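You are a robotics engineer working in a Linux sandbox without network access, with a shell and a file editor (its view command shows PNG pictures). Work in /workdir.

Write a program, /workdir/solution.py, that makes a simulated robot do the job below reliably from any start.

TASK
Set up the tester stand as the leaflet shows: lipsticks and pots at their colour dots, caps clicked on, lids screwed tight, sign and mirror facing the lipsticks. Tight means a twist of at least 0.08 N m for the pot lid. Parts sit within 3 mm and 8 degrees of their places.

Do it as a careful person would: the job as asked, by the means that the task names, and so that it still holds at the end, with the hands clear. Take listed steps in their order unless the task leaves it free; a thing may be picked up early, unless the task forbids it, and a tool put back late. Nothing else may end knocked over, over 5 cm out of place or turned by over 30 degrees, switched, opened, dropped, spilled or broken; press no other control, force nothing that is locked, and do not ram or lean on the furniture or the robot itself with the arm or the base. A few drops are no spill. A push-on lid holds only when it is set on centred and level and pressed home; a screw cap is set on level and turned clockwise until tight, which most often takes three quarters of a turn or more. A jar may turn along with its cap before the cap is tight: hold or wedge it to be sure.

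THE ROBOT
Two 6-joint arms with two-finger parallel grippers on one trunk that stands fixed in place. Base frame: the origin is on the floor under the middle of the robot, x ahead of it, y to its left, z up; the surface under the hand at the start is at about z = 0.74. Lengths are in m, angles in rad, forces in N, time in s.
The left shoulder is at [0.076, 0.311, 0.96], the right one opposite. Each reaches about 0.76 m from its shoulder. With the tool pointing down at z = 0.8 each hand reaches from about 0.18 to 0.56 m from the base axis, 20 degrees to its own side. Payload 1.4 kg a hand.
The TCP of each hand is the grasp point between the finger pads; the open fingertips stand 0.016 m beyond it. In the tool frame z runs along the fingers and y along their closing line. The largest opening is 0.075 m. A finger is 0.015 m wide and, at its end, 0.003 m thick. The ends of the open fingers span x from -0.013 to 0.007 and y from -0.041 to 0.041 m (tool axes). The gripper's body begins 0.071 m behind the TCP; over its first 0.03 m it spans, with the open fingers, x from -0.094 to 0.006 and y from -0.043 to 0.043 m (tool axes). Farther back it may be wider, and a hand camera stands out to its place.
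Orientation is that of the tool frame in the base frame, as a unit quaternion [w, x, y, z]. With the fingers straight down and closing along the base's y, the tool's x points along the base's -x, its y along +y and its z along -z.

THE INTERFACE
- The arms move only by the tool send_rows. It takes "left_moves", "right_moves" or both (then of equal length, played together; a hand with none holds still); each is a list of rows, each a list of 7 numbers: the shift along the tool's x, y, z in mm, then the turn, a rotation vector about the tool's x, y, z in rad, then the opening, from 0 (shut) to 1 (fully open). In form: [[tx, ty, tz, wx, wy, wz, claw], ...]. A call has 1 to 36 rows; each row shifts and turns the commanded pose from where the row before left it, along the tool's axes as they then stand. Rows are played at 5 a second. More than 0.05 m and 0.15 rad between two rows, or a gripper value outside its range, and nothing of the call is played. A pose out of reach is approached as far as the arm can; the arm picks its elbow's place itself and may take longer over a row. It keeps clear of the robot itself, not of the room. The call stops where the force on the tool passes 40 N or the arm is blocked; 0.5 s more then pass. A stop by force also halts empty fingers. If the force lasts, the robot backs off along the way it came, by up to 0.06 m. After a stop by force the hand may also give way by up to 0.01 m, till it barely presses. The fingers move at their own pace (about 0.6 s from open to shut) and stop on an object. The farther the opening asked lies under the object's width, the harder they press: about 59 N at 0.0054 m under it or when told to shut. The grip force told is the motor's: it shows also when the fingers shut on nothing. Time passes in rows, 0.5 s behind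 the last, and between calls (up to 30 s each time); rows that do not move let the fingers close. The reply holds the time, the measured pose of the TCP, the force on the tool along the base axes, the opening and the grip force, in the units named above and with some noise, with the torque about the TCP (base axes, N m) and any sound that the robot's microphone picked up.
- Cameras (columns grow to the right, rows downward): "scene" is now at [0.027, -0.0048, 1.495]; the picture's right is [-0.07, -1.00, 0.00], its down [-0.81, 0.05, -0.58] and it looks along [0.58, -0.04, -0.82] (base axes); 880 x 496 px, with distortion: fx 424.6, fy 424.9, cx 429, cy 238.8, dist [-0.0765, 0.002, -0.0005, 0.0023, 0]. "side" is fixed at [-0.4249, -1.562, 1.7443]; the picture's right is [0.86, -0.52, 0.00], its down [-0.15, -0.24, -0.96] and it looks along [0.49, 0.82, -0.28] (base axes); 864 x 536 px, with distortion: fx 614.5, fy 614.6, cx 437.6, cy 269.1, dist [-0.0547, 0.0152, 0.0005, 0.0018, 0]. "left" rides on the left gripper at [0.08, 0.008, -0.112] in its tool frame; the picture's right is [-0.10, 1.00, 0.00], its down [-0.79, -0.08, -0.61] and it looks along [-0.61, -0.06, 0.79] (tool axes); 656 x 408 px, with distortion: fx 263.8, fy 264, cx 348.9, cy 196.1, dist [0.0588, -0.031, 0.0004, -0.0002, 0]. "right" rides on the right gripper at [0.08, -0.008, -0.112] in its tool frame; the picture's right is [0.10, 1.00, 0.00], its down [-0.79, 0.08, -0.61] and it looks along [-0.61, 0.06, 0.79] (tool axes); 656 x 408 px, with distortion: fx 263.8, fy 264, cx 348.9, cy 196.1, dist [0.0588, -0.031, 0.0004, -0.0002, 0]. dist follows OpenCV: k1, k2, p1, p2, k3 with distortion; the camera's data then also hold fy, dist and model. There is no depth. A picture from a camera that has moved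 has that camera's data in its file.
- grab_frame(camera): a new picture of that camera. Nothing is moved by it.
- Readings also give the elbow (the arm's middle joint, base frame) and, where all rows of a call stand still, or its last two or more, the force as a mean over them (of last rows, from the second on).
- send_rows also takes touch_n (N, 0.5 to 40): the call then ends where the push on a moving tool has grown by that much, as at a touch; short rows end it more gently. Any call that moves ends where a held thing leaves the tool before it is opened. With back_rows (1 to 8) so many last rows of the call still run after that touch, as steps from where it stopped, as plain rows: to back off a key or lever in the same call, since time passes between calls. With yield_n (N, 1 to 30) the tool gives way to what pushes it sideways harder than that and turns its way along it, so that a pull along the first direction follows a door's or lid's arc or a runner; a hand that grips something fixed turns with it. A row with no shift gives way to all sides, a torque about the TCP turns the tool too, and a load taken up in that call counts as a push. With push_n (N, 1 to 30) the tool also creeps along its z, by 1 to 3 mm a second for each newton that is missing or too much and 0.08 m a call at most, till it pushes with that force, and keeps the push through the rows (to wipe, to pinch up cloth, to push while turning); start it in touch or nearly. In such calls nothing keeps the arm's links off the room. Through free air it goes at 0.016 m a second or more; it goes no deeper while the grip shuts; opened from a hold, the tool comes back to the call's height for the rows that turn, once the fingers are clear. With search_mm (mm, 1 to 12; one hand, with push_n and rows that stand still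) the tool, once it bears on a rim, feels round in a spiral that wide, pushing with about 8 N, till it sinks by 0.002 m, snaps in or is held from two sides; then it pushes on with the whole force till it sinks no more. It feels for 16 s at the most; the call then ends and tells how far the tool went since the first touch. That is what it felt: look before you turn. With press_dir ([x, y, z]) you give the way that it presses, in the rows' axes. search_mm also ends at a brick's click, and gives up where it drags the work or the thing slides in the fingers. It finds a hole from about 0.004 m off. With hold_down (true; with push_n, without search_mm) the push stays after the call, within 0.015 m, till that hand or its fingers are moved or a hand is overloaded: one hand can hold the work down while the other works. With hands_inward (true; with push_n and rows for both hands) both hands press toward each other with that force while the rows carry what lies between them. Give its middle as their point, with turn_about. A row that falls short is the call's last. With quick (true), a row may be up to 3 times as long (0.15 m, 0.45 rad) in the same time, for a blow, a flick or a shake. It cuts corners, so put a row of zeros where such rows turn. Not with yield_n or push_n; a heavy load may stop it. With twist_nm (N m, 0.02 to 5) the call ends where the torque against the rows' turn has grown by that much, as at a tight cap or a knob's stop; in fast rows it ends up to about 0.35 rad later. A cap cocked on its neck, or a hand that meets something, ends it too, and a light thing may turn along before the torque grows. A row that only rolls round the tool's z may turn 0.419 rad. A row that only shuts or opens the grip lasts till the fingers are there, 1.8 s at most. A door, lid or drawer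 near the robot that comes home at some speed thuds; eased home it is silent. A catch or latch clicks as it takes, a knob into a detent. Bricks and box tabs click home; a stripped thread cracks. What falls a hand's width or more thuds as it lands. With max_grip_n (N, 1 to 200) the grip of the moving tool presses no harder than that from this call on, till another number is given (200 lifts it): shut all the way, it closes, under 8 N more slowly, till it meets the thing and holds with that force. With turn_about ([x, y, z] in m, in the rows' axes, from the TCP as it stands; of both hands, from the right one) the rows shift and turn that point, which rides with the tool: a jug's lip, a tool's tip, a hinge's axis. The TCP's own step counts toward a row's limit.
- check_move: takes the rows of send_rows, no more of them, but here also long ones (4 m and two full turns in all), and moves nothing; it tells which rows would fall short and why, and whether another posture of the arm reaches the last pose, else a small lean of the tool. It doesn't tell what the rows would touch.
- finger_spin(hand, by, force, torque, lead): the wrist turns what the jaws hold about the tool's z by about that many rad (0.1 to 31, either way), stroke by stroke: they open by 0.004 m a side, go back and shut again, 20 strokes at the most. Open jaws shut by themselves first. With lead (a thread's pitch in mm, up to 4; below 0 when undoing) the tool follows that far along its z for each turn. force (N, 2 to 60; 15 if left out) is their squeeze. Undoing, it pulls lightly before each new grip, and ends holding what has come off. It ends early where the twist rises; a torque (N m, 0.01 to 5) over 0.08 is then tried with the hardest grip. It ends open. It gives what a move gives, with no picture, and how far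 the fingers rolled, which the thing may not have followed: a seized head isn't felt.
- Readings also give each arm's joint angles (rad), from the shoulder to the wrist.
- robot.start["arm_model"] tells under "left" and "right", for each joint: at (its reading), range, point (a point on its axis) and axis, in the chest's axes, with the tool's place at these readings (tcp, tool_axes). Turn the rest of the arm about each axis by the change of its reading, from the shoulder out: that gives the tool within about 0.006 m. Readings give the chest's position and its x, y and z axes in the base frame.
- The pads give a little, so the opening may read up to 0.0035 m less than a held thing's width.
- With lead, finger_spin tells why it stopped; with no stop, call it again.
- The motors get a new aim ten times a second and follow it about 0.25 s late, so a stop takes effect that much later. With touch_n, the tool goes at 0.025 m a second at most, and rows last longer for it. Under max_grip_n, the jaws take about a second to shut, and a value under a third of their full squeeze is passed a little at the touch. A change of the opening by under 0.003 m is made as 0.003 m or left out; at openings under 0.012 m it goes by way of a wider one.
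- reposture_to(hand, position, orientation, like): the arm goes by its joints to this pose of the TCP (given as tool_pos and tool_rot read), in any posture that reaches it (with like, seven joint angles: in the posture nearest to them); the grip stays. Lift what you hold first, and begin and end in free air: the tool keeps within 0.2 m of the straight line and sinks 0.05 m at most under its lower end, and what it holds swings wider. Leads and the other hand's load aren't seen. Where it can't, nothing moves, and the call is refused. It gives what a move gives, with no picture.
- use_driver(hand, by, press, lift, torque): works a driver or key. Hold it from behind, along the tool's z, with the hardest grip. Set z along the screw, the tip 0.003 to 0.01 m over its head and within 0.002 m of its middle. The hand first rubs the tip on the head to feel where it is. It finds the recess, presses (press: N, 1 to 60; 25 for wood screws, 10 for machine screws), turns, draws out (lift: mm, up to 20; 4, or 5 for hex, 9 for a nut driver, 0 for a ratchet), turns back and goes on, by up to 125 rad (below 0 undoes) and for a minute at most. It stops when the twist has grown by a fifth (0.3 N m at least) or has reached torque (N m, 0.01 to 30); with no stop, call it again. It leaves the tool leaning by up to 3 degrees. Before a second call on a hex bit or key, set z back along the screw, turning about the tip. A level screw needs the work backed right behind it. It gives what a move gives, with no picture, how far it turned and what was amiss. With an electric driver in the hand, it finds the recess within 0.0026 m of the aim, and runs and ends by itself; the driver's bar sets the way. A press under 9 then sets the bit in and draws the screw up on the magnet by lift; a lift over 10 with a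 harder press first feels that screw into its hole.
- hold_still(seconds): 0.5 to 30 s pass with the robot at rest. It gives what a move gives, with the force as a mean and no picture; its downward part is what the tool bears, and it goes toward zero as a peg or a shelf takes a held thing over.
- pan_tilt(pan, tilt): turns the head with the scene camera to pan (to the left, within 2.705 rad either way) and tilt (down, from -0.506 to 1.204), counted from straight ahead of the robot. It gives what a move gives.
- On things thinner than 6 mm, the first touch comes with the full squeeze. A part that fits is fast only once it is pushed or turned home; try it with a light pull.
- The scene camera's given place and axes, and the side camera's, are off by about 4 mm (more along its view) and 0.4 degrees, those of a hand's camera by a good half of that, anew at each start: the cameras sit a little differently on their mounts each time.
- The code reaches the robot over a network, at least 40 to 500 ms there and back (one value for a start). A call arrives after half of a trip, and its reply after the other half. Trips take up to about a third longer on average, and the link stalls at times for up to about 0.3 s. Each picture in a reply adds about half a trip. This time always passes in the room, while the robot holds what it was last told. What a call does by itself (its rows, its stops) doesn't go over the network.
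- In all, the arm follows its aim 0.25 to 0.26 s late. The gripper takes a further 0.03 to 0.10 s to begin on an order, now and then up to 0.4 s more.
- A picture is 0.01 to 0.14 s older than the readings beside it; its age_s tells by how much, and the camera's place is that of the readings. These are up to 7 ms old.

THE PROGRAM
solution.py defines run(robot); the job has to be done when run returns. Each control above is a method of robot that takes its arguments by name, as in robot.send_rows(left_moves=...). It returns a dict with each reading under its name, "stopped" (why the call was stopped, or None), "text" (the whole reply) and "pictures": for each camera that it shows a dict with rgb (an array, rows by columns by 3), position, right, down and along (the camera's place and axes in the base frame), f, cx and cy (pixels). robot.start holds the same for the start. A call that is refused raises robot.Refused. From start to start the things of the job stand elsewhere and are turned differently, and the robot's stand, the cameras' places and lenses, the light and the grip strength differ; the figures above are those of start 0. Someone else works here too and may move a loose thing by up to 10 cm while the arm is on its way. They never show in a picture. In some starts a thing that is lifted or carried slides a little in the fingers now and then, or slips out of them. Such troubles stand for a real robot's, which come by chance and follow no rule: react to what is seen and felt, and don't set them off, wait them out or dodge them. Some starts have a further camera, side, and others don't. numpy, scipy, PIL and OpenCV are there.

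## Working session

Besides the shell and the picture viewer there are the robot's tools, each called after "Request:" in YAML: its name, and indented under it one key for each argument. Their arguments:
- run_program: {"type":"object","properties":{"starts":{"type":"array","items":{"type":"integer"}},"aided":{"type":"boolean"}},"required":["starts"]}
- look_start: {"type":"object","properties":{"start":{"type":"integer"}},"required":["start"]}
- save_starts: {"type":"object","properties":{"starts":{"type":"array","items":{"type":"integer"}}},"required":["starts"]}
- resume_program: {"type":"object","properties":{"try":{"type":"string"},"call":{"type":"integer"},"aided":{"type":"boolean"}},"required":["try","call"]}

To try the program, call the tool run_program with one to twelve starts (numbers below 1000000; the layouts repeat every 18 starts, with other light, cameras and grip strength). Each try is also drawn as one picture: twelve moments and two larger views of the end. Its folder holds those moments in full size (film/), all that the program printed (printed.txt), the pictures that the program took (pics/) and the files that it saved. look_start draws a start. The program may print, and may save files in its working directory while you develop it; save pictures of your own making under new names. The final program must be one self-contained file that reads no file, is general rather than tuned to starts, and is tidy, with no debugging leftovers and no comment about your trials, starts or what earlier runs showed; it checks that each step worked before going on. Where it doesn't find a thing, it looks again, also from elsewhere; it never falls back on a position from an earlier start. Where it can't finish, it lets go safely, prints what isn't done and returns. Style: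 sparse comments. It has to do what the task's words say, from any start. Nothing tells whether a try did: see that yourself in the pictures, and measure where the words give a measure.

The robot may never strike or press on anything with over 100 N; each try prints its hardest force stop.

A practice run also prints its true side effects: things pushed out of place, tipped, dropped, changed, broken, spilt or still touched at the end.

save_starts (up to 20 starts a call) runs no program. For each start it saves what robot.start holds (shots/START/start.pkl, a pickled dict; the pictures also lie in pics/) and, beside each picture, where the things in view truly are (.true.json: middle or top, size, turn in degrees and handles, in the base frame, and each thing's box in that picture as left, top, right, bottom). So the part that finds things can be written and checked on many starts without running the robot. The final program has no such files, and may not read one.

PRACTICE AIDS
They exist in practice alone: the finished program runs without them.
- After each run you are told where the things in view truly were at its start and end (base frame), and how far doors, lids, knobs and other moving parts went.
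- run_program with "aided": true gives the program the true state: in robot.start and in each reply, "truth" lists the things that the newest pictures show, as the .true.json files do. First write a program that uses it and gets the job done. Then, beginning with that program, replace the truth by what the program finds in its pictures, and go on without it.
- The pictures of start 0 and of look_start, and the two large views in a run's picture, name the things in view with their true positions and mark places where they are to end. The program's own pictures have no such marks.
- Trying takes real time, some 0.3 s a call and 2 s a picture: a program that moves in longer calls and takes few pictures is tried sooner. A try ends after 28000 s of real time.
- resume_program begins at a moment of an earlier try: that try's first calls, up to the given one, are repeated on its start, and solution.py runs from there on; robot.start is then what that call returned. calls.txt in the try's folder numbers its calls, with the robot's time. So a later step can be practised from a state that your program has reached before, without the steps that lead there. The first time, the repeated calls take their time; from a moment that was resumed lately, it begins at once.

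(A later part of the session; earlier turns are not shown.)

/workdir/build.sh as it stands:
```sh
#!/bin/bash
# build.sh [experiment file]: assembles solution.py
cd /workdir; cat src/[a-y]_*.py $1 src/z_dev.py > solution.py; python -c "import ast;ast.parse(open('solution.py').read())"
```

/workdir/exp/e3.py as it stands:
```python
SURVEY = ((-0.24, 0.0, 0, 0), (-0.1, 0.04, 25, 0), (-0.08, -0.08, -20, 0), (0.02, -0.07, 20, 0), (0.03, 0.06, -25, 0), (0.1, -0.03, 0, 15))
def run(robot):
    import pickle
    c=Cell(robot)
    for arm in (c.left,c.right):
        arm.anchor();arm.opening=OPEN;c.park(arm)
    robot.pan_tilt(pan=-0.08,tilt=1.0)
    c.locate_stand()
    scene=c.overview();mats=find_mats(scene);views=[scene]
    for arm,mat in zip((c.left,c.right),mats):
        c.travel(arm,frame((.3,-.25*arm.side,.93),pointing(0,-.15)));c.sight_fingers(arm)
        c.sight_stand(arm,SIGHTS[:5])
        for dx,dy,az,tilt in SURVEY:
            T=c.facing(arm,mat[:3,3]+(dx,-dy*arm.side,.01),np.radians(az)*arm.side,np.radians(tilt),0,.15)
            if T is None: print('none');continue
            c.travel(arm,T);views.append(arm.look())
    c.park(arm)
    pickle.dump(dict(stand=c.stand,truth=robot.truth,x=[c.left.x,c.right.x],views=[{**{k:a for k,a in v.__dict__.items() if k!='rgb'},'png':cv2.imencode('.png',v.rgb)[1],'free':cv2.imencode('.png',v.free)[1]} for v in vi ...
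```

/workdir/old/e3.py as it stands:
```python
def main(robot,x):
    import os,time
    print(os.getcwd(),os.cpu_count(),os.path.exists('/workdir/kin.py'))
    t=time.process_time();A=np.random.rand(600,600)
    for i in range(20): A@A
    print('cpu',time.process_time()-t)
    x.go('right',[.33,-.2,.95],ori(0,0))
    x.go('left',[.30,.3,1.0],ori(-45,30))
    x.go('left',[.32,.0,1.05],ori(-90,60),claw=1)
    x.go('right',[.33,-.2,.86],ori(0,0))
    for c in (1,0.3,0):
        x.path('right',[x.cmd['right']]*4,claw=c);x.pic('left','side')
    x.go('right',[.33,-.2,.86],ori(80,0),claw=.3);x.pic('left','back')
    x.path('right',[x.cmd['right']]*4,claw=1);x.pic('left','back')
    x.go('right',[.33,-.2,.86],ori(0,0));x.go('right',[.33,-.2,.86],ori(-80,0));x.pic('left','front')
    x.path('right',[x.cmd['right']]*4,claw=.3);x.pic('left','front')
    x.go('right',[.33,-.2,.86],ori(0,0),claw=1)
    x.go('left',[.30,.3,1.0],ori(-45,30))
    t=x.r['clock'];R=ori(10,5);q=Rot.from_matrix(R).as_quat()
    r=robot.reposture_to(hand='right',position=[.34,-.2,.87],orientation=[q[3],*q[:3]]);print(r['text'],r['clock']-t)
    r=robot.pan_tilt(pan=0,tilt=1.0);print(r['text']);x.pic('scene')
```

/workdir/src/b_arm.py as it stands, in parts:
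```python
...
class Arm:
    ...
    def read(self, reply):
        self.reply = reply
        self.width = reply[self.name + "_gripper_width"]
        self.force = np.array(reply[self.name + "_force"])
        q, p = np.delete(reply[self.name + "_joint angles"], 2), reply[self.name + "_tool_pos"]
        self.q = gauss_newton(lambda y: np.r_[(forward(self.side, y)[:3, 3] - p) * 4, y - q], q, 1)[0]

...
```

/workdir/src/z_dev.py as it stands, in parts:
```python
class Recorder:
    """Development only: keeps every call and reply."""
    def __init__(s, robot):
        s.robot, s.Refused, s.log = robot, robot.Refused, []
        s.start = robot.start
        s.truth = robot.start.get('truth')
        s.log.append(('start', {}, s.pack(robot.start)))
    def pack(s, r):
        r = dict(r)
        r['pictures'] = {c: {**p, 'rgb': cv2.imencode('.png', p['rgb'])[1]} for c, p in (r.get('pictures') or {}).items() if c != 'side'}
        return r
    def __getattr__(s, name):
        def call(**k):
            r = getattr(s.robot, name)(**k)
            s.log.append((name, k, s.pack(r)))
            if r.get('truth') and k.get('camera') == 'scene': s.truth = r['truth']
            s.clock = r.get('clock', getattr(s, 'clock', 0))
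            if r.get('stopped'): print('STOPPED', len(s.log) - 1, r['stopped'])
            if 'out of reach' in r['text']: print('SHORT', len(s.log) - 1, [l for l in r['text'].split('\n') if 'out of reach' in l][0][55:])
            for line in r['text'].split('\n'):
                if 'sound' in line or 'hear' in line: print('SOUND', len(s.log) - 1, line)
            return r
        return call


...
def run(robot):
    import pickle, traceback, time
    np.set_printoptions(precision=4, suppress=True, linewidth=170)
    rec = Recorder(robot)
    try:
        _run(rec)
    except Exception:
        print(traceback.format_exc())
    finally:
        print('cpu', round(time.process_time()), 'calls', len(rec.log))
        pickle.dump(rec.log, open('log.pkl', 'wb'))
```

Request:
run_program:
  starts: [0,1,2,3,4,5,6,7,8]
  aided: true

```text
start 0: the program ran to its end; ended at 96 s after 57 calls; force stops 0; side effects: none; picture: runs/009_start0/film.png
truly, at the start (base frame, m): tester stand middle [0.519, -0.083, 0.76], turned -86.0 degrees; tester lipstick middle [0.53, 0.165, 0.78], turned -90.0 degrees; tester lipstick middle [0.346, 0.301, 0.774], turned 80.0 degrees; tester lipstick middle [0.47, 0.115, 0.78], turned -90.0 degrees; tester lipstick middle [0.53, 0.215, 0.78], turned -90.0 degrees; tester lipstick middle [0.369, 0.204, 0.774], turned 170.0 degrees; cream pot middle [0.491, -0.428, 0.764], turned 50.0 degrees; cream pot middle [0.461, -0.271, 0.764], turned 135.0 degrees; cream pot middle [0.475, -0.37, 0.764], turned -90.0 degrees; swab cup middle [0.65, -0.292, 0.78], turned -179.0 degrees; tester sign middle [0.655, 0.19, 0.796], turned -90.0 degrees; tester mirror middle [0.655, -0.415, 0.796], turned -90.0 degrees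; lipstick cap middle [0.602, 0.295, 0.756], turned 79.0 degrees; lipstick cap middle [0.6, 0.223, 0.756], turned 100.0 degrees; lipstick cap middle [0.568, 0.17, 0.756], turned -78.0 degrees; lipstick cap middle [0.576, 0.113, 0.756], turned -125.0 degrees
truly, at the end (base frame, m): tester stand middle [0.519, -0.083, 0.76], turned -86.0 degrees; tester lipstick middle [0.53, 0.165, 0.78], turned -90.0 degrees; tester lipstick middle [0.346, 0.301, 0.774], turned 80.0 degrees; tester lipstick middle [0.47, 0.115, 0.78], turned -90.0 degrees; tester lipstick middle [0.53, 0.215, 0.78], turned -90.0 degrees; tester lipstick middle [0.369, 0.204, 0.774], turned 170.0 degrees; cream pot middle [0.491, -0.428, 0.764], turned 50.0 degrees; cream pot middle [0.461, -0.271, 0.764], turned 135.0 degrees; cream pot middle [0.475, -0.37, 0.764], turned -90.0 degrees; swab cup middle [0.65, -0.292, 0.78], turned -179.0 degrees; tester sign middle [0.655, 0.19, 0.796], turned -90.0 degrees; tester mirror middle [0.655, -0.415, 0.796], turned -90.0 degrees; lipstick cap middle [0.602, 0.295, 0.756], turned 79.0 degrees; lipstick cap middle [0.6, 0.223, 0.756], turned 100.0 degrees; lipstick cap middle [0.568, 0.17, 0.756], turned -78.0 degrees; lipstick cap middle [0.576, 0.113, 0.756], turned -125.0 degrees
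fingers 0.9625 [ 0.  -2.  -3.9  3.4  1.  -2.5]
left 0.96 [  6.    6.1   6.7  33.3  -3.4 -35.3] [0.5 0. ]
left 0.95 [0.4 1.1 2.5 7.7 0.3 3.5] [0.5 0.7 0.7]
left 0.95 [0.3 0.4 1.4 2.8 3.1 0.8] [0.7 2.1 1.1 1.5]
left 0.91 [-0.1 -0.5 -0.4  1.1  0.5 -1.4] [0.7 2.2 1.1 1.3 0.8]
left 0.95 [-0.9 -0.  -0.2 -1.1  2.1 -1. ] [1.1 2.4 0.9 1.4 0.8 1.4]
fingers 0.9875 [ 3.1 -2.7  0.7  0.1  0.3 -0.1]
right 0.92 [  6.1  -6.2  -2.3 -52.  -15.9 -17. ] [0.3 0.3]
right 0.94 [-1.  -0.1 -1.9 -2.8 -4.1  5.5] [0.2 0.6 0.5]
right 0.95 [-0.6  2.8 -0.2  6.7  3.7  4.1] [0.5 1.4 0.9 0.9]
right 0.96 [ 0.3  1.1  0.6  2.9 -0.7  2.6] [0.7 2.2 0.9 1.2 1.7]
right 0.95 [-0.9  0.1 -1.3 -4.8 -0.8  2. ] [1.2 2.3 1.4 1.4 2.4 2.2]
cpu 5 calls 58

start 1: the program ran to its end; ended at 98 s after 57 calls; force stops 0; side effects: none; picture: runs/009_start1/film.png
truly, at the start (base frame, m): tester stand middle [0.528, -0.136, 0.76], turned -165.0 degrees; tester lipstick middle [0.53, 0.165, 0.78], turned -90.0 degrees; tester lipstick middle [0.448, 0.29, 0.78], turned 177.0 degrees; tester lipstick middle [0.47, 0.115, 0.78], turned -90.0 degrees; tester lipstick middle [0.53, 0.24, 0.78], turned 38.0 degrees; tester lipstick middle [0.468, 0.159, 0.78], turned -109.0 degrees; cream pot middle [0.475, -0.44, 0.764], turned -90.0 degrees; cream pot middle [0.466, -0.282, 0.764], turned 0.0 degrees; cream pot middle [0.487, -0.373, 0.764], turned 90.0 degrees; swab cup middle [0.602, -0.315, 0.78], turned 125.0 degrees; tester sign middle [0.655, 0.19, 0.796], turned -90.0 degrees; tester mirror middle [0.655, -0.415, 0.796], turned -90.0 degrees; lipstick cap middle [0.607, 0.277, 0.756], turned 96.0 degrees; lipstick cap middle [0.593, 0.185, 0.756], turned -36.0 degrees; lipstick cap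 middle [0.576, 0.143, 0.756], turned -42.0 degrees; lipstick cap middle [0.632, 0.029, 0.75], turned 101.0 degrees
truly, at the end (base frame, m): tester stand middle [0.528, -0.136, 0.76], turned -165.0 degrees; tester lipstick middle [0.53, 0.165, 0.78], turned -90.0 degrees; tester lipstick middle [0.448, 0.29, 0.78], turned 177.0 degrees; tester lipstick middle [0.47, 0.115, 0.78], turned -90.0 degrees; tester lipstick middle [0.53, 0.24, 0.78], turned 38.0 degrees; tester lipstick middle [0.468, 0.159, 0.78], turned -109.0 degrees; cream pot middle [0.475, -0.44, 0.764], turned -90.0 degrees; cream pot middle [0.466, -0.282, 0.764], turned 0.0 degrees; cream pot middle [0.487, -0.373, 0.764], turned 90.0 degrees; swab cup middle [0.602, -0.315, 0.78], turned 125.0 degrees; tester sign middle [0.655, 0.19, 0.796], turned -90.0 degrees; tester mirror middle [0.655, -0.415, 0.796], turned -90.0 degrees; lipstick cap middle [0.607, 0.277, 0.756], turned 96.0 degrees; lipstick cap middle [0.593, 0.185, 0.756], turned -36.0 degrees; lipstick cap middle [0.576, 0.143, 0.756], turned -42.0 degrees; lipstick cap middle [0.632, 0.029, 0.75], turned 101.0 degrees
fingers 0.8625 [-0.9 -2.1 -1.9  0.8  0.   0.2]
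left 0.93 [ -5.4 -13.4  -7.9 -55.6  -3.5 -29.5] [0.2 0.2]
left 0.96 [-1.8  0.9  2.5  4.3  4.3 -0.1] [0.6 0.7 0.7]
left 0.93 [-0.1  0.8 -0.9 -4.  -0.7 -2.8] [0.8 0.4 0.8 0.9]
left 0.93 [-1.4  1.5  1.1  2.3  0.5  0.1] [0.8 0.8 1.7 1.5 1.3]
left 0.92 [-1.8  0.7  0.1  0.7  1.5 -2.2] [1.1 0.7 2.2 1.9 2.1 2. ]
fingers 0.9875 [-1.4  1.6 -3.5 -2.9 -0.7  1.8]
right 0.88 [ -7.5  -8.7   3.8 -21.5  41.2   4.3] [0.4 0.2]
right 0.95 [ 1.8 -0.6  0.5 -2.3 -1.2  2.9] [0.5 0.4 0.3]
right 0.83 [-1.3  1.4 -0.4  5.1  1.4  2.3] [0.6 0.9 1.1 1. ]
right 0.91 [ 0.1 -0.8  2.2 -3.7  2.5  1.6] [0.9 2.  1.  1.7 1.8]
right 0.88 [-0.4  0.1  0.   0.5  0.  -1.5] [0.7 2.2 1.3 1.5 2.  1.4]
cpu 6 calls 58

start 2: the program ran to its end; ended at 99 s after 57 calls; force stops 0; side effects: none; picture: runs/009_start2/film.png
truly, at the start (base frame, m): tester stand middle [0.54, -0.09, 0.76], turned -90.0 degrees; tester lipstick middle [0.536, 0.165, 0.78], turned -87.0 degrees; tester lipstick middle [0.395, 0.291, 0.774], turned 166.0 degrees; tester lipstick middle [0.483, 0.083, 0.78], turned -9.0 degrees; tester lipstick middle [0.533, 0.215, 0.78], turned -87.0 degrees; tester lipstick middle [0.382, 0.204, 0.774], turned 51.0 degrees; cream pot middle [0.485, -0.443, 0.764], turned 102.0 degrees; cream pot middle [0.463, -0.269, 0.764], turned -171.0 degrees; cream pot middle [0.472, -0.364, 0.764], turned -88.0 degrees; swab cup middle [0.669, -0.253, 0.78], turned -175.0 degrees; tester sign middle [0.659, 0.197, 0.796], turned -87.0 degrees; tester mirror middle [0.653, -0.403, 0.796], turned -88.0 degrees; lipstick cap middle [0.568, 0.284, 0.756], turned 111.0 degrees; lipstick cap middle [0.593, 0.224, 0.767], turned 3.0 degrees; lipstick cap middle [0.578, 0.164, 0.756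], turned 89.0 degrees; lipstick cap middle [0.6, 0.093, 0.756], turned -152.0 degrees
truly, at the end (base frame, m): tester stand middle [0.54, -0.09, 0.76], turned -90.0 degrees; tester lipstick middle [0.536, 0.165, 0.78], turned -87.0 degrees; tester lipstick middle [0.395, 0.291, 0.774], turned 166.0 degrees; tester lipstick middle [0.483, 0.083, 0.78], turned -9.0 degrees; tester lipstick middle [0.533, 0.215, 0.78], turned -87.0 degrees; tester lipstick middle [0.382, 0.204, 0.774], turned 51.0 degrees; cream pot middle [0.485, -0.443, 0.764], turned 102.0 degrees; cream pot middle [0.463, -0.269, 0.764], turned -171.0 degrees; cream pot middle [0.472, -0.364, 0.764], turned -88.0 degrees; swab cup middle [0.669, -0.253, 0.78], turned -175.0 degrees; tester sign middle [0.659, 0.197, 0.796], turned -87.0 degrees; tester mirror middle [0.653, -0.403, 0.796], turned -88.0 degrees; lipstick cap middle [0.568, 0.284, 0.756], turned 111.0 degrees; lipstick cap middle [0.593, 0.224, 0.767], turned 3.0 degrees; lipstick cap middle [0.578, 0.164, 0.756], turned 89.0 degrees; lipstick cap middle [0.6, 0.093, 0.756], turned -152.0 degrees
fingers 0.9125 [ 0.6 -1.7  1.4  3.   1.4 -1.8]
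left 0.93 [ 19.4   5.4  14.6  42.8 -54.2  10.8] [0.4 0.2]
left 0.94 [-2.1  0.2  3.1  3.   2.   9.8] [0.7 1.4 1.5]
left 0.94 [-1.8 -1.5 -0.7 -2.8  3.   3.1] [0.4 2.  1.4 0.8]
left 0.91 [-1.5  0.6 -0.2  3.9  0.7  3.2] [0.5 2.6 1.7 0.8 1. ]
left 0.87 [ 0.2  0.  -0.8 -1.4  2.1  1.7] [0.5 3.  1.7 0.9 1.1 0.9]
fingers 0.975 [ 3.1 -0.3 -1.3  0.1 -0.   0.5]
right 0.94 [ -9.4   0.4   2.5  12.4  35.1 -32.4] [0.1 0.1]
right 0.96 [ 0.  -1.3  0.6 -2.7  1.9  1.6] [0.4 0.5 0.4]
right 0.95 [-1.2  1.8  1.1  6.5  4.4 -3.3] [0.6 0.6 0.4 0.6]
right 0.96 [ 0.3 -1.2  0.4  2.   0.4 -0. ] [0.8 0.6 0.7 1.6 1.8]
right 0.97 [ 0.3 -2.4 -1.7 -7.7 -1.8 -2. ] [1.5 1.4 0.9 1.8 1.9 1. ]
cpu 5 calls 58

start 3: the program ran to its end; ended at 117 s after 57 calls; force stops 0; side effects: none; picture: runs/009_start3/film.png
truly, at the start (base frame, m): tester stand middle [0.49, -0.04, 0.76], turned -90.0 degrees; tester lipstick middle [0.48, 0.215, 0.78], turned -90.0 degrees; tester lipstick middle [0.428, 0.341, 0.78], turned 149.0 degrees; tester lipstick middle [0.443, 0.187, 0.78], turned 72.0 degrees; tester lipstick middle [0.48, 0.265, 0.78], turned -90.0 degrees; tester lipstick middle [0.389, 0.211, 0.78], turned 142.0 degrees; cream pot middle [0.425, -0.39, 0.764], turned -90.0 degrees; cream pot middle [0.425, -0.25, 0.764], turned -90.0 degrees; cream pot middle [0.425, -0.32, 0.764], turned -90.0 degrees; swab cup middle [0.671, -0.221, 0.757], turned 101.0 degrees; tester sign middle [0.605, 0.24, 0.796], turned -90.0 degrees; tester mirror middle [0.605, -0.365, 0.796], turned -90.0 degrees; lipstick cap middle [0.57, 0.331, 0.756], turned 59.0 degrees; lipstick cap middle [0.54, 0.27, 0.767], turned 0.0 degrees; lipstick cap middle [0.516, 0.23, 0.756], turned -56.0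 degrees; lipstick cap middle [0.573, 0.179, 0.756], turned 151.0 degrees
truly, at the end (base frame, m): tester stand middle [0.49, -0.04, 0.76], turned -90.0 degrees; tester lipstick middle [0.48, 0.215, 0.78], turned -90.0 degrees; tester lipstick middle [0.428, 0.341, 0.78], turned 149.0 degrees; tester lipstick middle [0.443, 0.187, 0.78], turned 72.0 degrees; tester lipstick middle [0.48, 0.265, 0.78], turned -90.0 degrees; tester lipstick middle [0.389, 0.211, 0.78], turned 142.0 degrees; cream pot middle [0.425, -0.39, 0.764], turned -90.0 degrees; cream pot middle [0.425, -0.25, 0.764], turned -90.0 degrees; cream pot middle [0.425, -0.32, 0.764], turned -90.0 degrees; swab cup middle [0.671, -0.221, 0.757], turned 101.0 degrees; tester sign middle [0.605, 0.24, 0.796], turned -90.0 degrees; tester mirror middle [0.605, -0.365, 0.796], turned -90.0 degrees; lipstick cap middle [0.57, 0.331, 0.756], turned 59.0 degrees; lipstick cap middle [0.54, 0.27, 0.767], turned 0.0 degrees; lipstick cap middle [0.516, 0.23, 0.756], turned -56.0 degrees; lipstick cap middle [0.573, 0.179, 0.756], turned 151.0 degrees
fingers 0.9 [-0.4 -1.1  2.3  2.5  0.6 -1.4]
left 0.96 [ 15.9  -9.5   7.2  -4.2 -71.3  58.1] [0.3 0.2]
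left 0.95 [4.6 4.3 2.1 2.8 4.1 3.7] [0.6 1.3 1.5]
left 0.96 [ 4.8  5.   4.   0.4 -1.2 -4. ] [1.1 5.6 3.1 3.3]
left 0.96 [-0.3  1.1 -0.   8.4 -1.6  7.8] [0.9 5.4 3.3 4.5 2.4]
left 0.96 [ -0.8  -2.4  -0.3 -11.2   3.8  -3.1] [1.4 6.6 3.9 3.8 2.9 2.8]
fingers 0.95 [ 2.5 -0.3 -2.2 -2.4 -0.5  1.7]
right 0.96 [-6.5 -3.9  2.  23.3 10.1 49.4] [0.3 0.2]
right 0.97 [ 0.7 -2.  -0.8 -1.7 -3.3  6.8] [0.4 0.4 0.3]
right 0.93 [-1.5  3.4  2.2  7.6  2.  -0.3] [0.6 1.3 0.9 0.9]
right 0.96 [ 0.8 -0.7  0.1  3.3 -4.7  3.6] [1.1 2.3 1.5 2.  2.7]
right 0.95 [-0.7 -0.6 -0.5 -1.4  2.1 -1.9] [1.2 2.1 1.4 2.3 3.2 1.3]
cpu 5 calls 58

start 4: the program ran to its end; ended at 99 s after 57 calls; force stops 0; side effects: none; picture: runs/009_start4/film.png
truly, at the start (base frame, m): tester stand middle [0.537, -0.073, 0.76], turned 168.0 degrees; tester lipstick middle [0.53, 0.165, 0.78], turned -90.0 degrees; tester lipstick middle [0.358, 0.303, 0.774], turned -107.0 degrees; tester lipstick middle [0.47, 0.115, 0.78], turned -90.0 degrees; tester lipstick middle [0.53, 0.215, 0.78], turned -90.0 degrees; tester lipstick middle [0.339, 0.194, 0.774], turned -140.0 degrees; cream pot middle [0.475, -0.44, 0.764], turned -90.0 degrees; cream pot middle [0.498, -0.241, 0.762], turned 130.0 degrees; cream pot middle [0.489, -0.37, 0.764], turned -60.0 degrees; swab cup middle [0.629, -0.29, 0.78], turned -130.0 degrees; tester sign middle [0.655, 0.19, 0.796], turned -90.0 degrees; tester mirror middle [0.655, -0.415, 0.796], turned -90.0 degrees; lipstick cap middle [0.619, 0.291, 0.755], turned -45.0 degrees; lipstick cap middle [0.611, 0.229, 0.756], turned -102.0 degrees; lipstick cap middle [0.568, 0.164, 0.756], turned -75.0 degrees; lipstick cap middle [0.564, 0.13, 0.756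], turned 123.0 degrees
truly, at the end (base frame, m): tester stand middle [0.537, -0.073, 0.76], turned 168.0 degrees; tester lipstick middle [0.53, 0.165, 0.78], turned -90.0 degrees; tester lipstick middle [0.358, 0.303, 0.774], turned -107.0 degrees; tester lipstick middle [0.47, 0.115, 0.78], turned -90.0 degrees; tester lipstick middle [0.53, 0.215, 0.78], turned -90.0 degrees; tester lipstick middle [0.339, 0.194, 0.774], turned -140.0 degrees; cream pot middle [0.475, -0.44, 0.764], turned -90.0 degrees; cream pot middle [0.498, -0.241, 0.762], turned 130.0 degrees; cream pot middle [0.489, -0.37, 0.764], turned -60.0 degrees; swab cup middle [0.629, -0.29, 0.78], turned -130.0 degrees; tester sign middle [0.655, 0.19, 0.796], turned -90.0 degrees; tester mirror middle [0.655, -0.415, 0.796], turned -90.0 degrees; lipstick cap middle [0.619, 0.291, 0.755], turned -45.0 degrees; lipstick cap middle [0.611, 0.229, 0.756], turned -102.0 degrees; lipstick cap middle [0.568, 0.164, 0.756], turned -75.0 degrees; lipstick cap middle [0.564, 0.13, 0.756], turned 123.0 degrees
fingers 0.9375 [ 4.  -0.9  0.2  2.   0.8 -1. ]
left 0.97 [  1.    0.4   4.3  -4.7  25.2 -26. ] [0.3 0.1]
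left 0.98 [-0.2 -0.1  0.9 -2.   2.  -1. ] [0.3 0.6 0.4]
left 0.92 [ 1.1  0.2 -0.1  0.7 -1.2 -4.3] [0.6 1.  0.6 0.7]
left 0.98 [ 0.5  1.1  0.9  4.4  2.3 -0.3] [0.8 1.5 0.6 1.1 0.8]
left 0.96 [ 0.6 -0.7 -0.8 -0.4 -3.6  2.5] [1.1 1.4 1.2 1.3 1.3 1.8]
fingers 0.9875 [-3.5 -0.9  2.4 -2.  -0.7  1.6]
right 0.87 [ 6.1 -0.2 -0.1 17.6 -1.9 31.4] [0.3 0. ]
right 0.93 [ 1.6 -1.3  0.2 -2.2 -3.3  1.7] [0.8 0.5 0.6]
right 0.83 [-1.4  0.9 -0.1  4.3 -0.6 -3.1] [1.4 0.7 1.4 1.4]
right 0.87 [-0.8 -0.6  0.5 -6.2 -1.7  1.2] [1.7 1.6 1.6 1.7 1.8]
right 0.86 [ 0.1  0.  -0.9  4.8  0.3 -0.5] [1.7 1.9 1.8 1.8 2.1 1.9]
cpu 6 calls 58

start 5: the program ran to its end; ended at 106 s after 57 calls; force stops 0; side effects: none; picture: runs/009_start5/film.png
truly, at the start (base frame, m): tester stand middle [0.54, -0.09, 0.76], turned -90.0 degrees; tester lipstick middle [0.53, 0.165, 0.78], turned -90.0 degrees; tester lipstick middle [0.339, 0.199, 0.774], turned -159.0 degrees; tester lipstick middle [0.464, 0.081, 0.78], turned 149.0 degrees; tester lipstick middle [0.546, 0.236, 0.78], turned 116.0 degrees; tester lipstick middle [0.283, 0.199, 0.774], turned -158.0 degrees; cream pot middle [0.475, -0.44, 0.764], turned -90.0 degrees; cream pot middle [0.475, -0.271, 0.764], turned 57.0 degrees; cream pot middle [0.465, -0.382, 0.764], turned 86.0 degrees; swab cup middle [0.73, -0.338, 0.757], turned 82.0 degrees; tester sign middle [0.655, 0.19, 0.796], turned -90.0 degrees; tester mirror middle [0.655, -0.415, 0.796], turned -90.0 degrees; lipstick cap middle [0.594, 0.29, 0.756], turned 167.0 degrees; lipstick cap middle [0.59, 0.22, 0.767], turned 0.0 degrees; lipstick cap middle [0.609, 0.17, 0.756], turned -156.0 degrees; lipstick cap middle [0.592, 0.097, 0.756], turned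 135.0 degrees
truly, at the end (base frame, m): tester stand middle [0.54, -0.09, 0.76], turned -90.0 degrees; tester lipstick middle [0.53, 0.165, 0.78], turned -90.0 degrees; tester lipstick middle [0.339, 0.199, 0.774], turned -159.0 degrees; tester lipstick middle [0.464, 0.081, 0.78], turned 149.0 degrees; tester lipstick middle [0.546, 0.236, 0.78], turned 116.0 degrees; tester lipstick middle [0.283, 0.199, 0.774], turned -158.0 degrees; cream pot middle [0.475, -0.44, 0.764], turned -90.0 degrees; cream pot middle [0.475, -0.271, 0.764], turned 57.0 degrees; cream pot middle [0.465, -0.382, 0.764], turned 86.0 degrees; swab cup middle [0.73, -0.338, 0.757], turned 82.0 degrees; tester sign middle [0.655, 0.19, 0.796], turned -90.0 degrees; tester mirror middle [0.655, -0.415, 0.796], turned -90.0 degrees; lipstick cap middle [0.594, 0.29, 0.756], turned 167.0 degrees; lipstick cap middle [0.59, 0.22, 0.767], turned 0.0 degrees; lipstick cap middle [0.609, 0.17, 0.756], turned -156.0 degrees; lipstick cap middle [0.592, 0.097, 0.756], turned 135.0 degrees
fingers 0.925 [-4.2 -2.3  3.3  3.   0.3 -2.1]
left 0.89 [ 22.6  -2.5  22.4  21.3 -84.2  29.9] [0.4 0.2]
left 0.93 [-11.2 -10.9  -9.9 -14.1  22.2   9. ] [1.1 1.6 2. ]
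left 0.94 [ 3.1  1.9  2.8 -7.7 -3.2  2.3] [1.6 2.7 2.5 1.8]
left 0.92 [-3.1 -0.6 -7.   4.6 -1.6  8.7] [3.1 5.5 4.7 5.3 7.6]
fingers 1.0 [ 1.8 -1.4 -0.3  0.9 -0.1 -1.4]
right 0.95 [-19.2  -0.5   8.4  56.7  56.   -9.5] [0.3 0.4]
right 0.96 [ 1.1 -4.5  0.5  1.1  1.2  5.3] [0.4 0.7 0.7]
right 0.97 [-2.6  3.5  2.8 12.8  0.9 -1.4] [0.6 1.3 1.  0.9]
right 0.98 [-0.2 -1.6  0.3  1.2 -4.  -0.1] [0.5 2.1 0.8 1.1 1.8]
right 0.95 [ 0.  -2.3 -0.7 -4.8 -2.3  0.3] [0.9 2.5 1.1 1.2 1.8 1.3]
cpu 5 calls 58

start 6: the program ran to its end; ended at 93 s after 57 calls; force stops 0; side effects: none; picture: runs/009_start6/film.png
truly, at the start (base frame, m): tester stand middle [0.526, -0.065, 0.76], turned 165.0 degrees; tester lipstick middle [0.53, 0.165, 0.78], turned -90.0 degrees; tester lipstick middle [0.3, 0.301, 0.774], turned -157.0 degrees; tester lipstick middle [0.489, 0.083, 0.78], turned -69.0 degrees; tester lipstick middle [0.537, 0.248, 0.78], turned -138.0 degrees; tester lipstick middle [0.449, 0.229, 0.78], turned 110.0 degrees; cream pot middle [0.475, -0.44, 0.764], turned -90.0 degrees; cream pot middle [0.485, -0.265, 0.764], turned 15.0 degrees; cream pot middle [0.479, -0.333, 0.764], turned 154.0 degrees; swab cup middle [0.629, -0.266, 0.78], turned 87.0 degrees; tester sign middle [0.655, 0.19, 0.796], turned -90.0 degrees; tester mirror middle [0.655, -0.415, 0.796], turned -90.0 degrees; lipstick cap middle [0.572, 0.294, 0.756], turned -79.0 degrees; lipstick cap middle [0.607, 0.224, 0.756], turned -103.0 degrees; lipstick cap middle [0.569, 0.154, 0.756], turned 124.0 degrees; lipstick cap middle [0.613, 0.103, 0.756], turned 96.0 degrees
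truly, at the end (base frame, m): tester stand middle [0.526, -0.065, 0.76], turned 165.0 degrees; tester lipstick middle [0.53, 0.165, 0.78], turned -90.0 degrees; tester lipstick middle [0.3, 0.301, 0.774], turned -157.0 degrees; tester lipstick middle [0.489, 0.083, 0.78], turned -69.0 degrees; tester lipstick middle [0.537, 0.248, 0.78], turned -138.0 degrees; tester lipstick middle [0.449, 0.229, 0.78], turned 110.0 degrees; cream pot middle [0.475, -0.44, 0.764], turned -90.0 degrees; cream pot middle [0.485, -0.265, 0.764], turned 15.0 degrees; cream pot middle [0.479, -0.333, 0.764], turned 154.0 degrees; swab cup middle [0.629, -0.266, 0.78], turned 87.0 degrees; tester sign middle [0.655, 0.19, 0.796], turned -90.0 degrees; tester mirror middle [0.655, -0.415, 0.796], turned -90.0 degrees; lipstick cap middle [0.572, 0.294, 0.756], turned -79.0 degrees; lipstick cap middle [0.607, 0.224, 0.756], turned -103.0 degrees; lipstick cap middle [0.569, 0.154, 0.756], turned 124.0 degrees; lipstick cap middle [0.613, 0.103, 0.756], turned 96.0 degrees
fingers 0.9625 [-3.1 -0.9 -0.7  1.2 -0.4 -0.6]
left 0.94 [  4.1   4.8  -0.8 -18.9  -0.4  17.1] [0.2 0.1]
left 0.96 [-0.9 -0.2  1.4 -3.4  1.4 -1.3] [0.3 0.6 0.6]
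left 0.91 [ 0.6 -0.7 -0.3 -3.3 -2.6 -2.4] [0.3 1.2 0.7 0.4]
left 0.95 [-0.7  0.7  0.6  0.1  3.2  0.4] [0.5 1.6 0.7 0.3 0.7]
left 0.94 [-0.5 -0.1 -0.3 -0.4 -0.7  3.6] [0.9 1.5 1.  0.6 1.2 1.6]
fingers 0.975 [ 0.5  2.   4.1 -0.6  0.1 -0. ]
right 0.89 [ 12.1  10.1  -1.7  -8.9 -38.7  -2.4] [0.2 0.1]
right 0.92 [ 1.3 -0.3  0.2  1.1 -5.4  3.9] [0.7 0.8 0.6]
right 0.84 [-1.8  0.4  0.2  5.3  0.9  3.5] [1.4 1.8 1.4 1.5]
right 0.92 [ 1.  -0.5 -0.9 -7.1 -1.4  3. ] [1.4 2.  1.5 1.8 1.2]
right 0.85 [-0.2 -0.3 -0.5  2.2  0.1 -0.2] [1.3 2.3 1.6 1.7 1.4 1.4]
cpu 6 calls 58

start 7: the program ran to its end; ended at 102 s after 57 calls; force stops 0; side effects: none; picture: runs/009_start7/film.png
truly, at the start (base frame, m): tester stand middle [0.54, -0.04, 0.76], turned -90.0 degrees; tester lipstick middle [0.53, 0.215, 0.78], turned -90.0 degrees; tester lipstick middle [0.38, 0.234, 0.774], turned -12.0 degrees; tester lipstick middle [0.459, 0.186, 0.78], turned 45.0 degrees; tester lipstick middle [0.53, 0.265, 0.78], turned -90.0 degrees; tester lipstick middle [0.327, 0.28, 0.774], turned -132.0 degrees; cream pot middle [0.475, -0.39, 0.764], turned -90.0 degrees; cream pot middle [0.475, -0.25, 0.764], turned -90.0 degrees; cream pot middle [0.475, -0.32, 0.764], turned -90.0 degrees; swab cup middle [0.592, -0.233, 0.78], turned -174.0 degrees; tester sign middle [0.655, 0.24, 0.796], turned -90.0 degrees; tester mirror middle [0.655, -0.365, 0.796], turned -90.0 degrees; lipstick cap middle [0.583, 0.313, 0.756], turned 117.0 degrees; lipstick cap middle [0.59, 0.27, 0.767], turned 0.0 degrees; lipstick cap middle [0.566, 0.204, 0.756], turned -69.0 degrees; lipstick cap middle [0.608, 0.13, 0.756], turned -157.0 degrees
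truly, at the end (base frame, m): tester stand middle [0.54, -0.04, 0.76], turned -90.0 degrees; tester lipstick middle [0.53, 0.215, 0.78], turned -90.0 degrees; tester lipstick middle [0.38, 0.234, 0.774], turned -12.0 degrees; tester lipstick middle [0.459, 0.186, 0.78], turned 45.0 degrees; tester lipstick middle [0.53, 0.265, 0.78], turned -90.0 degrees; tester lipstick middle [0.327, 0.28, 0.774], turned -132.0 degrees; cream pot middle [0.475, -0.39, 0.764], turned -90.0 degrees; cream pot middle [0.475, -0.25, 0.764], turned -90.0 degrees; cream pot middle [0.475, -0.32, 0.764], turned -90.0 degrees; swab cup middle [0.592, -0.233, 0.78], turned -174.0 degrees; tester sign middle [0.655, 0.24, 0.796], turned -90.0 degrees; tester mirror middle [0.655, -0.365, 0.796], turned -90.0 degrees; lipstick cap middle [0.583, 0.313, 0.756], turned 117.0 degrees; lipstick cap middle [0.59, 0.27, 0.767], turned 0.0 degrees; lipstick cap middle [0.566, 0.204, 0.756], turned -69.0 degrees; lipstick cap middle [0.608, 0.13, 0.756], turned -157.0 degrees
fingers 0.975 [ 3.4 -1.9 -3.4  2.1  0.3 -0.8]
left 0.94 [ 22.4   2.4   6.4  27.4 -27.5  -8.7] [0.3 0. ]
left 0.96 [ 0.1  1.1  1.2  3.1 -0.6  2.3] [0.4 0.4 0.4]
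left 0.96 [-1.3 -4.9 -2.2 -8.6  6.9 -0.6] [0.7 0.8 0.7 0.7]
left 0.95 [ 0.3  0.3 -0.1  3.1 -1.2  1.8] [0.6 0.7 0.9 0.8 0.6]
left 0.92 [0.6 0.2 0.8 3.3 3.9 1.5] [0.8 1.3 1.9 0.8 0.8 2. ]
fingers 1.0 [-1.1 -2.1  1.   0.3 -0.7  0.2]
right 0.94 [ 6.8  1.1  2.3 14.1  7.8  1.2] [0.1 0.1]
right 0.95 [ 0.5 -1.6 -0.2 -5.3 -1.7  5.4] [0.5 0.6 0.5]
right 0.93 [-0.9  1.2  1.1  5.2  4.3  1.7] [0.8 0.7 0.6 0.3]
right 0.98 [ 0.8  0.5  0.4  3.7 -0.4  2.7] [0.9 1.6 0.8 0.9 1.9]
right 0.97 [-0.  -0.8 -0.8 -4.   1.   0.9] [1.1 1.5 1.2 1.1 2.  1.1]
cpu 5 calls 58

start 8: the program ran to its end; ended at 93 s after 57 calls; force stops 0; side effects: none; picture: runs/009_start8/film.png
truly, at the start (base frame, m): tester stand middle [0.53, -0.101, 0.76], turned 89.0 degrees; tester lipstick middle [0.552, 0.155, 0.78], turned -80.0 degrees; tester lipstick middle [0.29, 0.227, 0.774], turned -30.0 degrees; tester lipstick middle [0.498, 0.049, 0.761], turned -124.0 degrees; tester lipstick middle [0.53, 0.215, 0.78], turned -90.0 degrees; tester lipstick middle [0.503, 0.166, 0.78], turned -61.0 degrees; cream pot middle [0.475, -0.44, 0.764], turned -90.0 degrees; cream pot middle [0.474, -0.291, 0.764], turned 33.0 degrees; cream pot middle [0.462, -0.356, 0.764], turned -106.0 degrees; swab cup middle [0.742, -0.342, 0.757], turned 92.0 degrees; tester sign middle [0.655, 0.19, 0.796], turned -90.0 degrees; tester mirror middle [0.655, -0.415, 0.796], turned -90.0 degrees; lipstick cap middle [0.59, 0.27, 0.767], turned 0.0 degrees; lipstick cap middle [0.599, 0.23, 0.756], turned -53.0 degrees; lipstick cap middle [0.59, 0.165, 0.767], turned 0.0 degrees; lipstick cap middle [0.608, 0.059, 0.75], turned -64.0 degrees
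truly, at the end (base frame, m): tester stand middle [0.53, -0.101, 0.76], turned 89.0 degrees; tester lipstick middle [0.552, 0.155, 0.78], turned -80.0 degrees; tester lipstick middle [0.29, 0.227, 0.774], turned -30.0 degrees; tester lipstick middle [0.498, 0.049, 0.761], turned -124.0 degrees; tester lipstick middle [0.53, 0.215, 0.78], turned -90.0 degrees; tester lipstick middle [0.503, 0.166, 0.78], turned -61.0 degrees; cream pot middle [0.475, -0.44, 0.764], turned -90.0 degrees; cream pot middle [0.474, -0.291, 0.764], turned 33.0 degrees; cream pot middle [0.462, -0.356, 0.764], turned -106.0 degrees; swab cup middle [0.742, -0.342, 0.757], turned 92.0 degrees; tester sign middle [0.655, 0.19, 0.796], turned -90.0 degrees; tester mirror middle [0.655, -0.415, 0.796], turned -90.0 degrees; lipstick cap middle [0.59, 0.27, 0.767], turned 0.0 degrees; lipstick cap middle [0.599, 0.23, 0.756], turned -53.0 degrees; lipstick cap middle [0.59, 0.165, 0.767], turned 0.0 degrees; lipstick cap middle [0.608, 0.059, 0.75], turned -64.0 degrees
fingers 0.95 [ 2.7  4.1  0.5  2.4  0.3 -2. ]
left 0.88 [  1.8   1.8  -1.1  24.   -1.4 -46.7] [0.4 0.1]
left 0.9 [-0.3 -1.8  1.  -4.7  1.6 -1.2] [1.1 1.  1. ]
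left 0.84 [-1.6 -1.2  1.7 -5.5  1.3 -4.2] [1.4 2.  1.5 1.2]
left 0.86 [ 0.3 -0.3 -0.6 -2.7 -1.2 -1.2] [1.5 1.9 1.8 1.1 0.8]
left 0.85 [-1.7 -2.2  1.9  0.4  5.4 -0.5] [1.7 2.3 1.5 1.5 1.2 1.9]
fingers 0.9875 [-2.2  0.1  2.2 -0.3 -0.6 -0. ]
right 0.89 [  3.9   2.2  -0.2  21.9 -29.8 -25.9] [0.1 0.1]
right 0.84 [ 1.6  0.9  0.2  4.7 -1.3  2.5] [1.1 1.2 1.1]
right 0.88 [-0.8 -1.5 -0.1  0.2  1.8  2. ] [1.3 1.3 1.3 0.4]
right 0.89 [-0.  -1.4 -0.5  4.1 -1.8  4. ] [1.9 1.1 1.9 1.1 2.1]
right 0.82 [ 0.1  0.1 -0.1  0.9  1.9  4.5] [2.  1.5 1.9 1.6 2.4 2. ]
cpu 5 calls 58
```

```bash
cd /workdir; python - <<'E'
s=open('src/z_dev.py').read()
s=s.replace('''class Recorder:''','''_print, _dbg = print, None


def print(*a):
    global _dbg
    _dbg = _dbg or open('dbg.txt', 'w')
    _print(*a, file=_dbg, flush=True)


class Recorder:''')
s=s.replace("print(traceback.format_exc())","print(traceback.format_exc()); _print(traceback.format_exc()[-600:])")
open('src/z_dev.py','w').write(s)
E
./build.sh exp/e3.py
```

```text
(no output)
```

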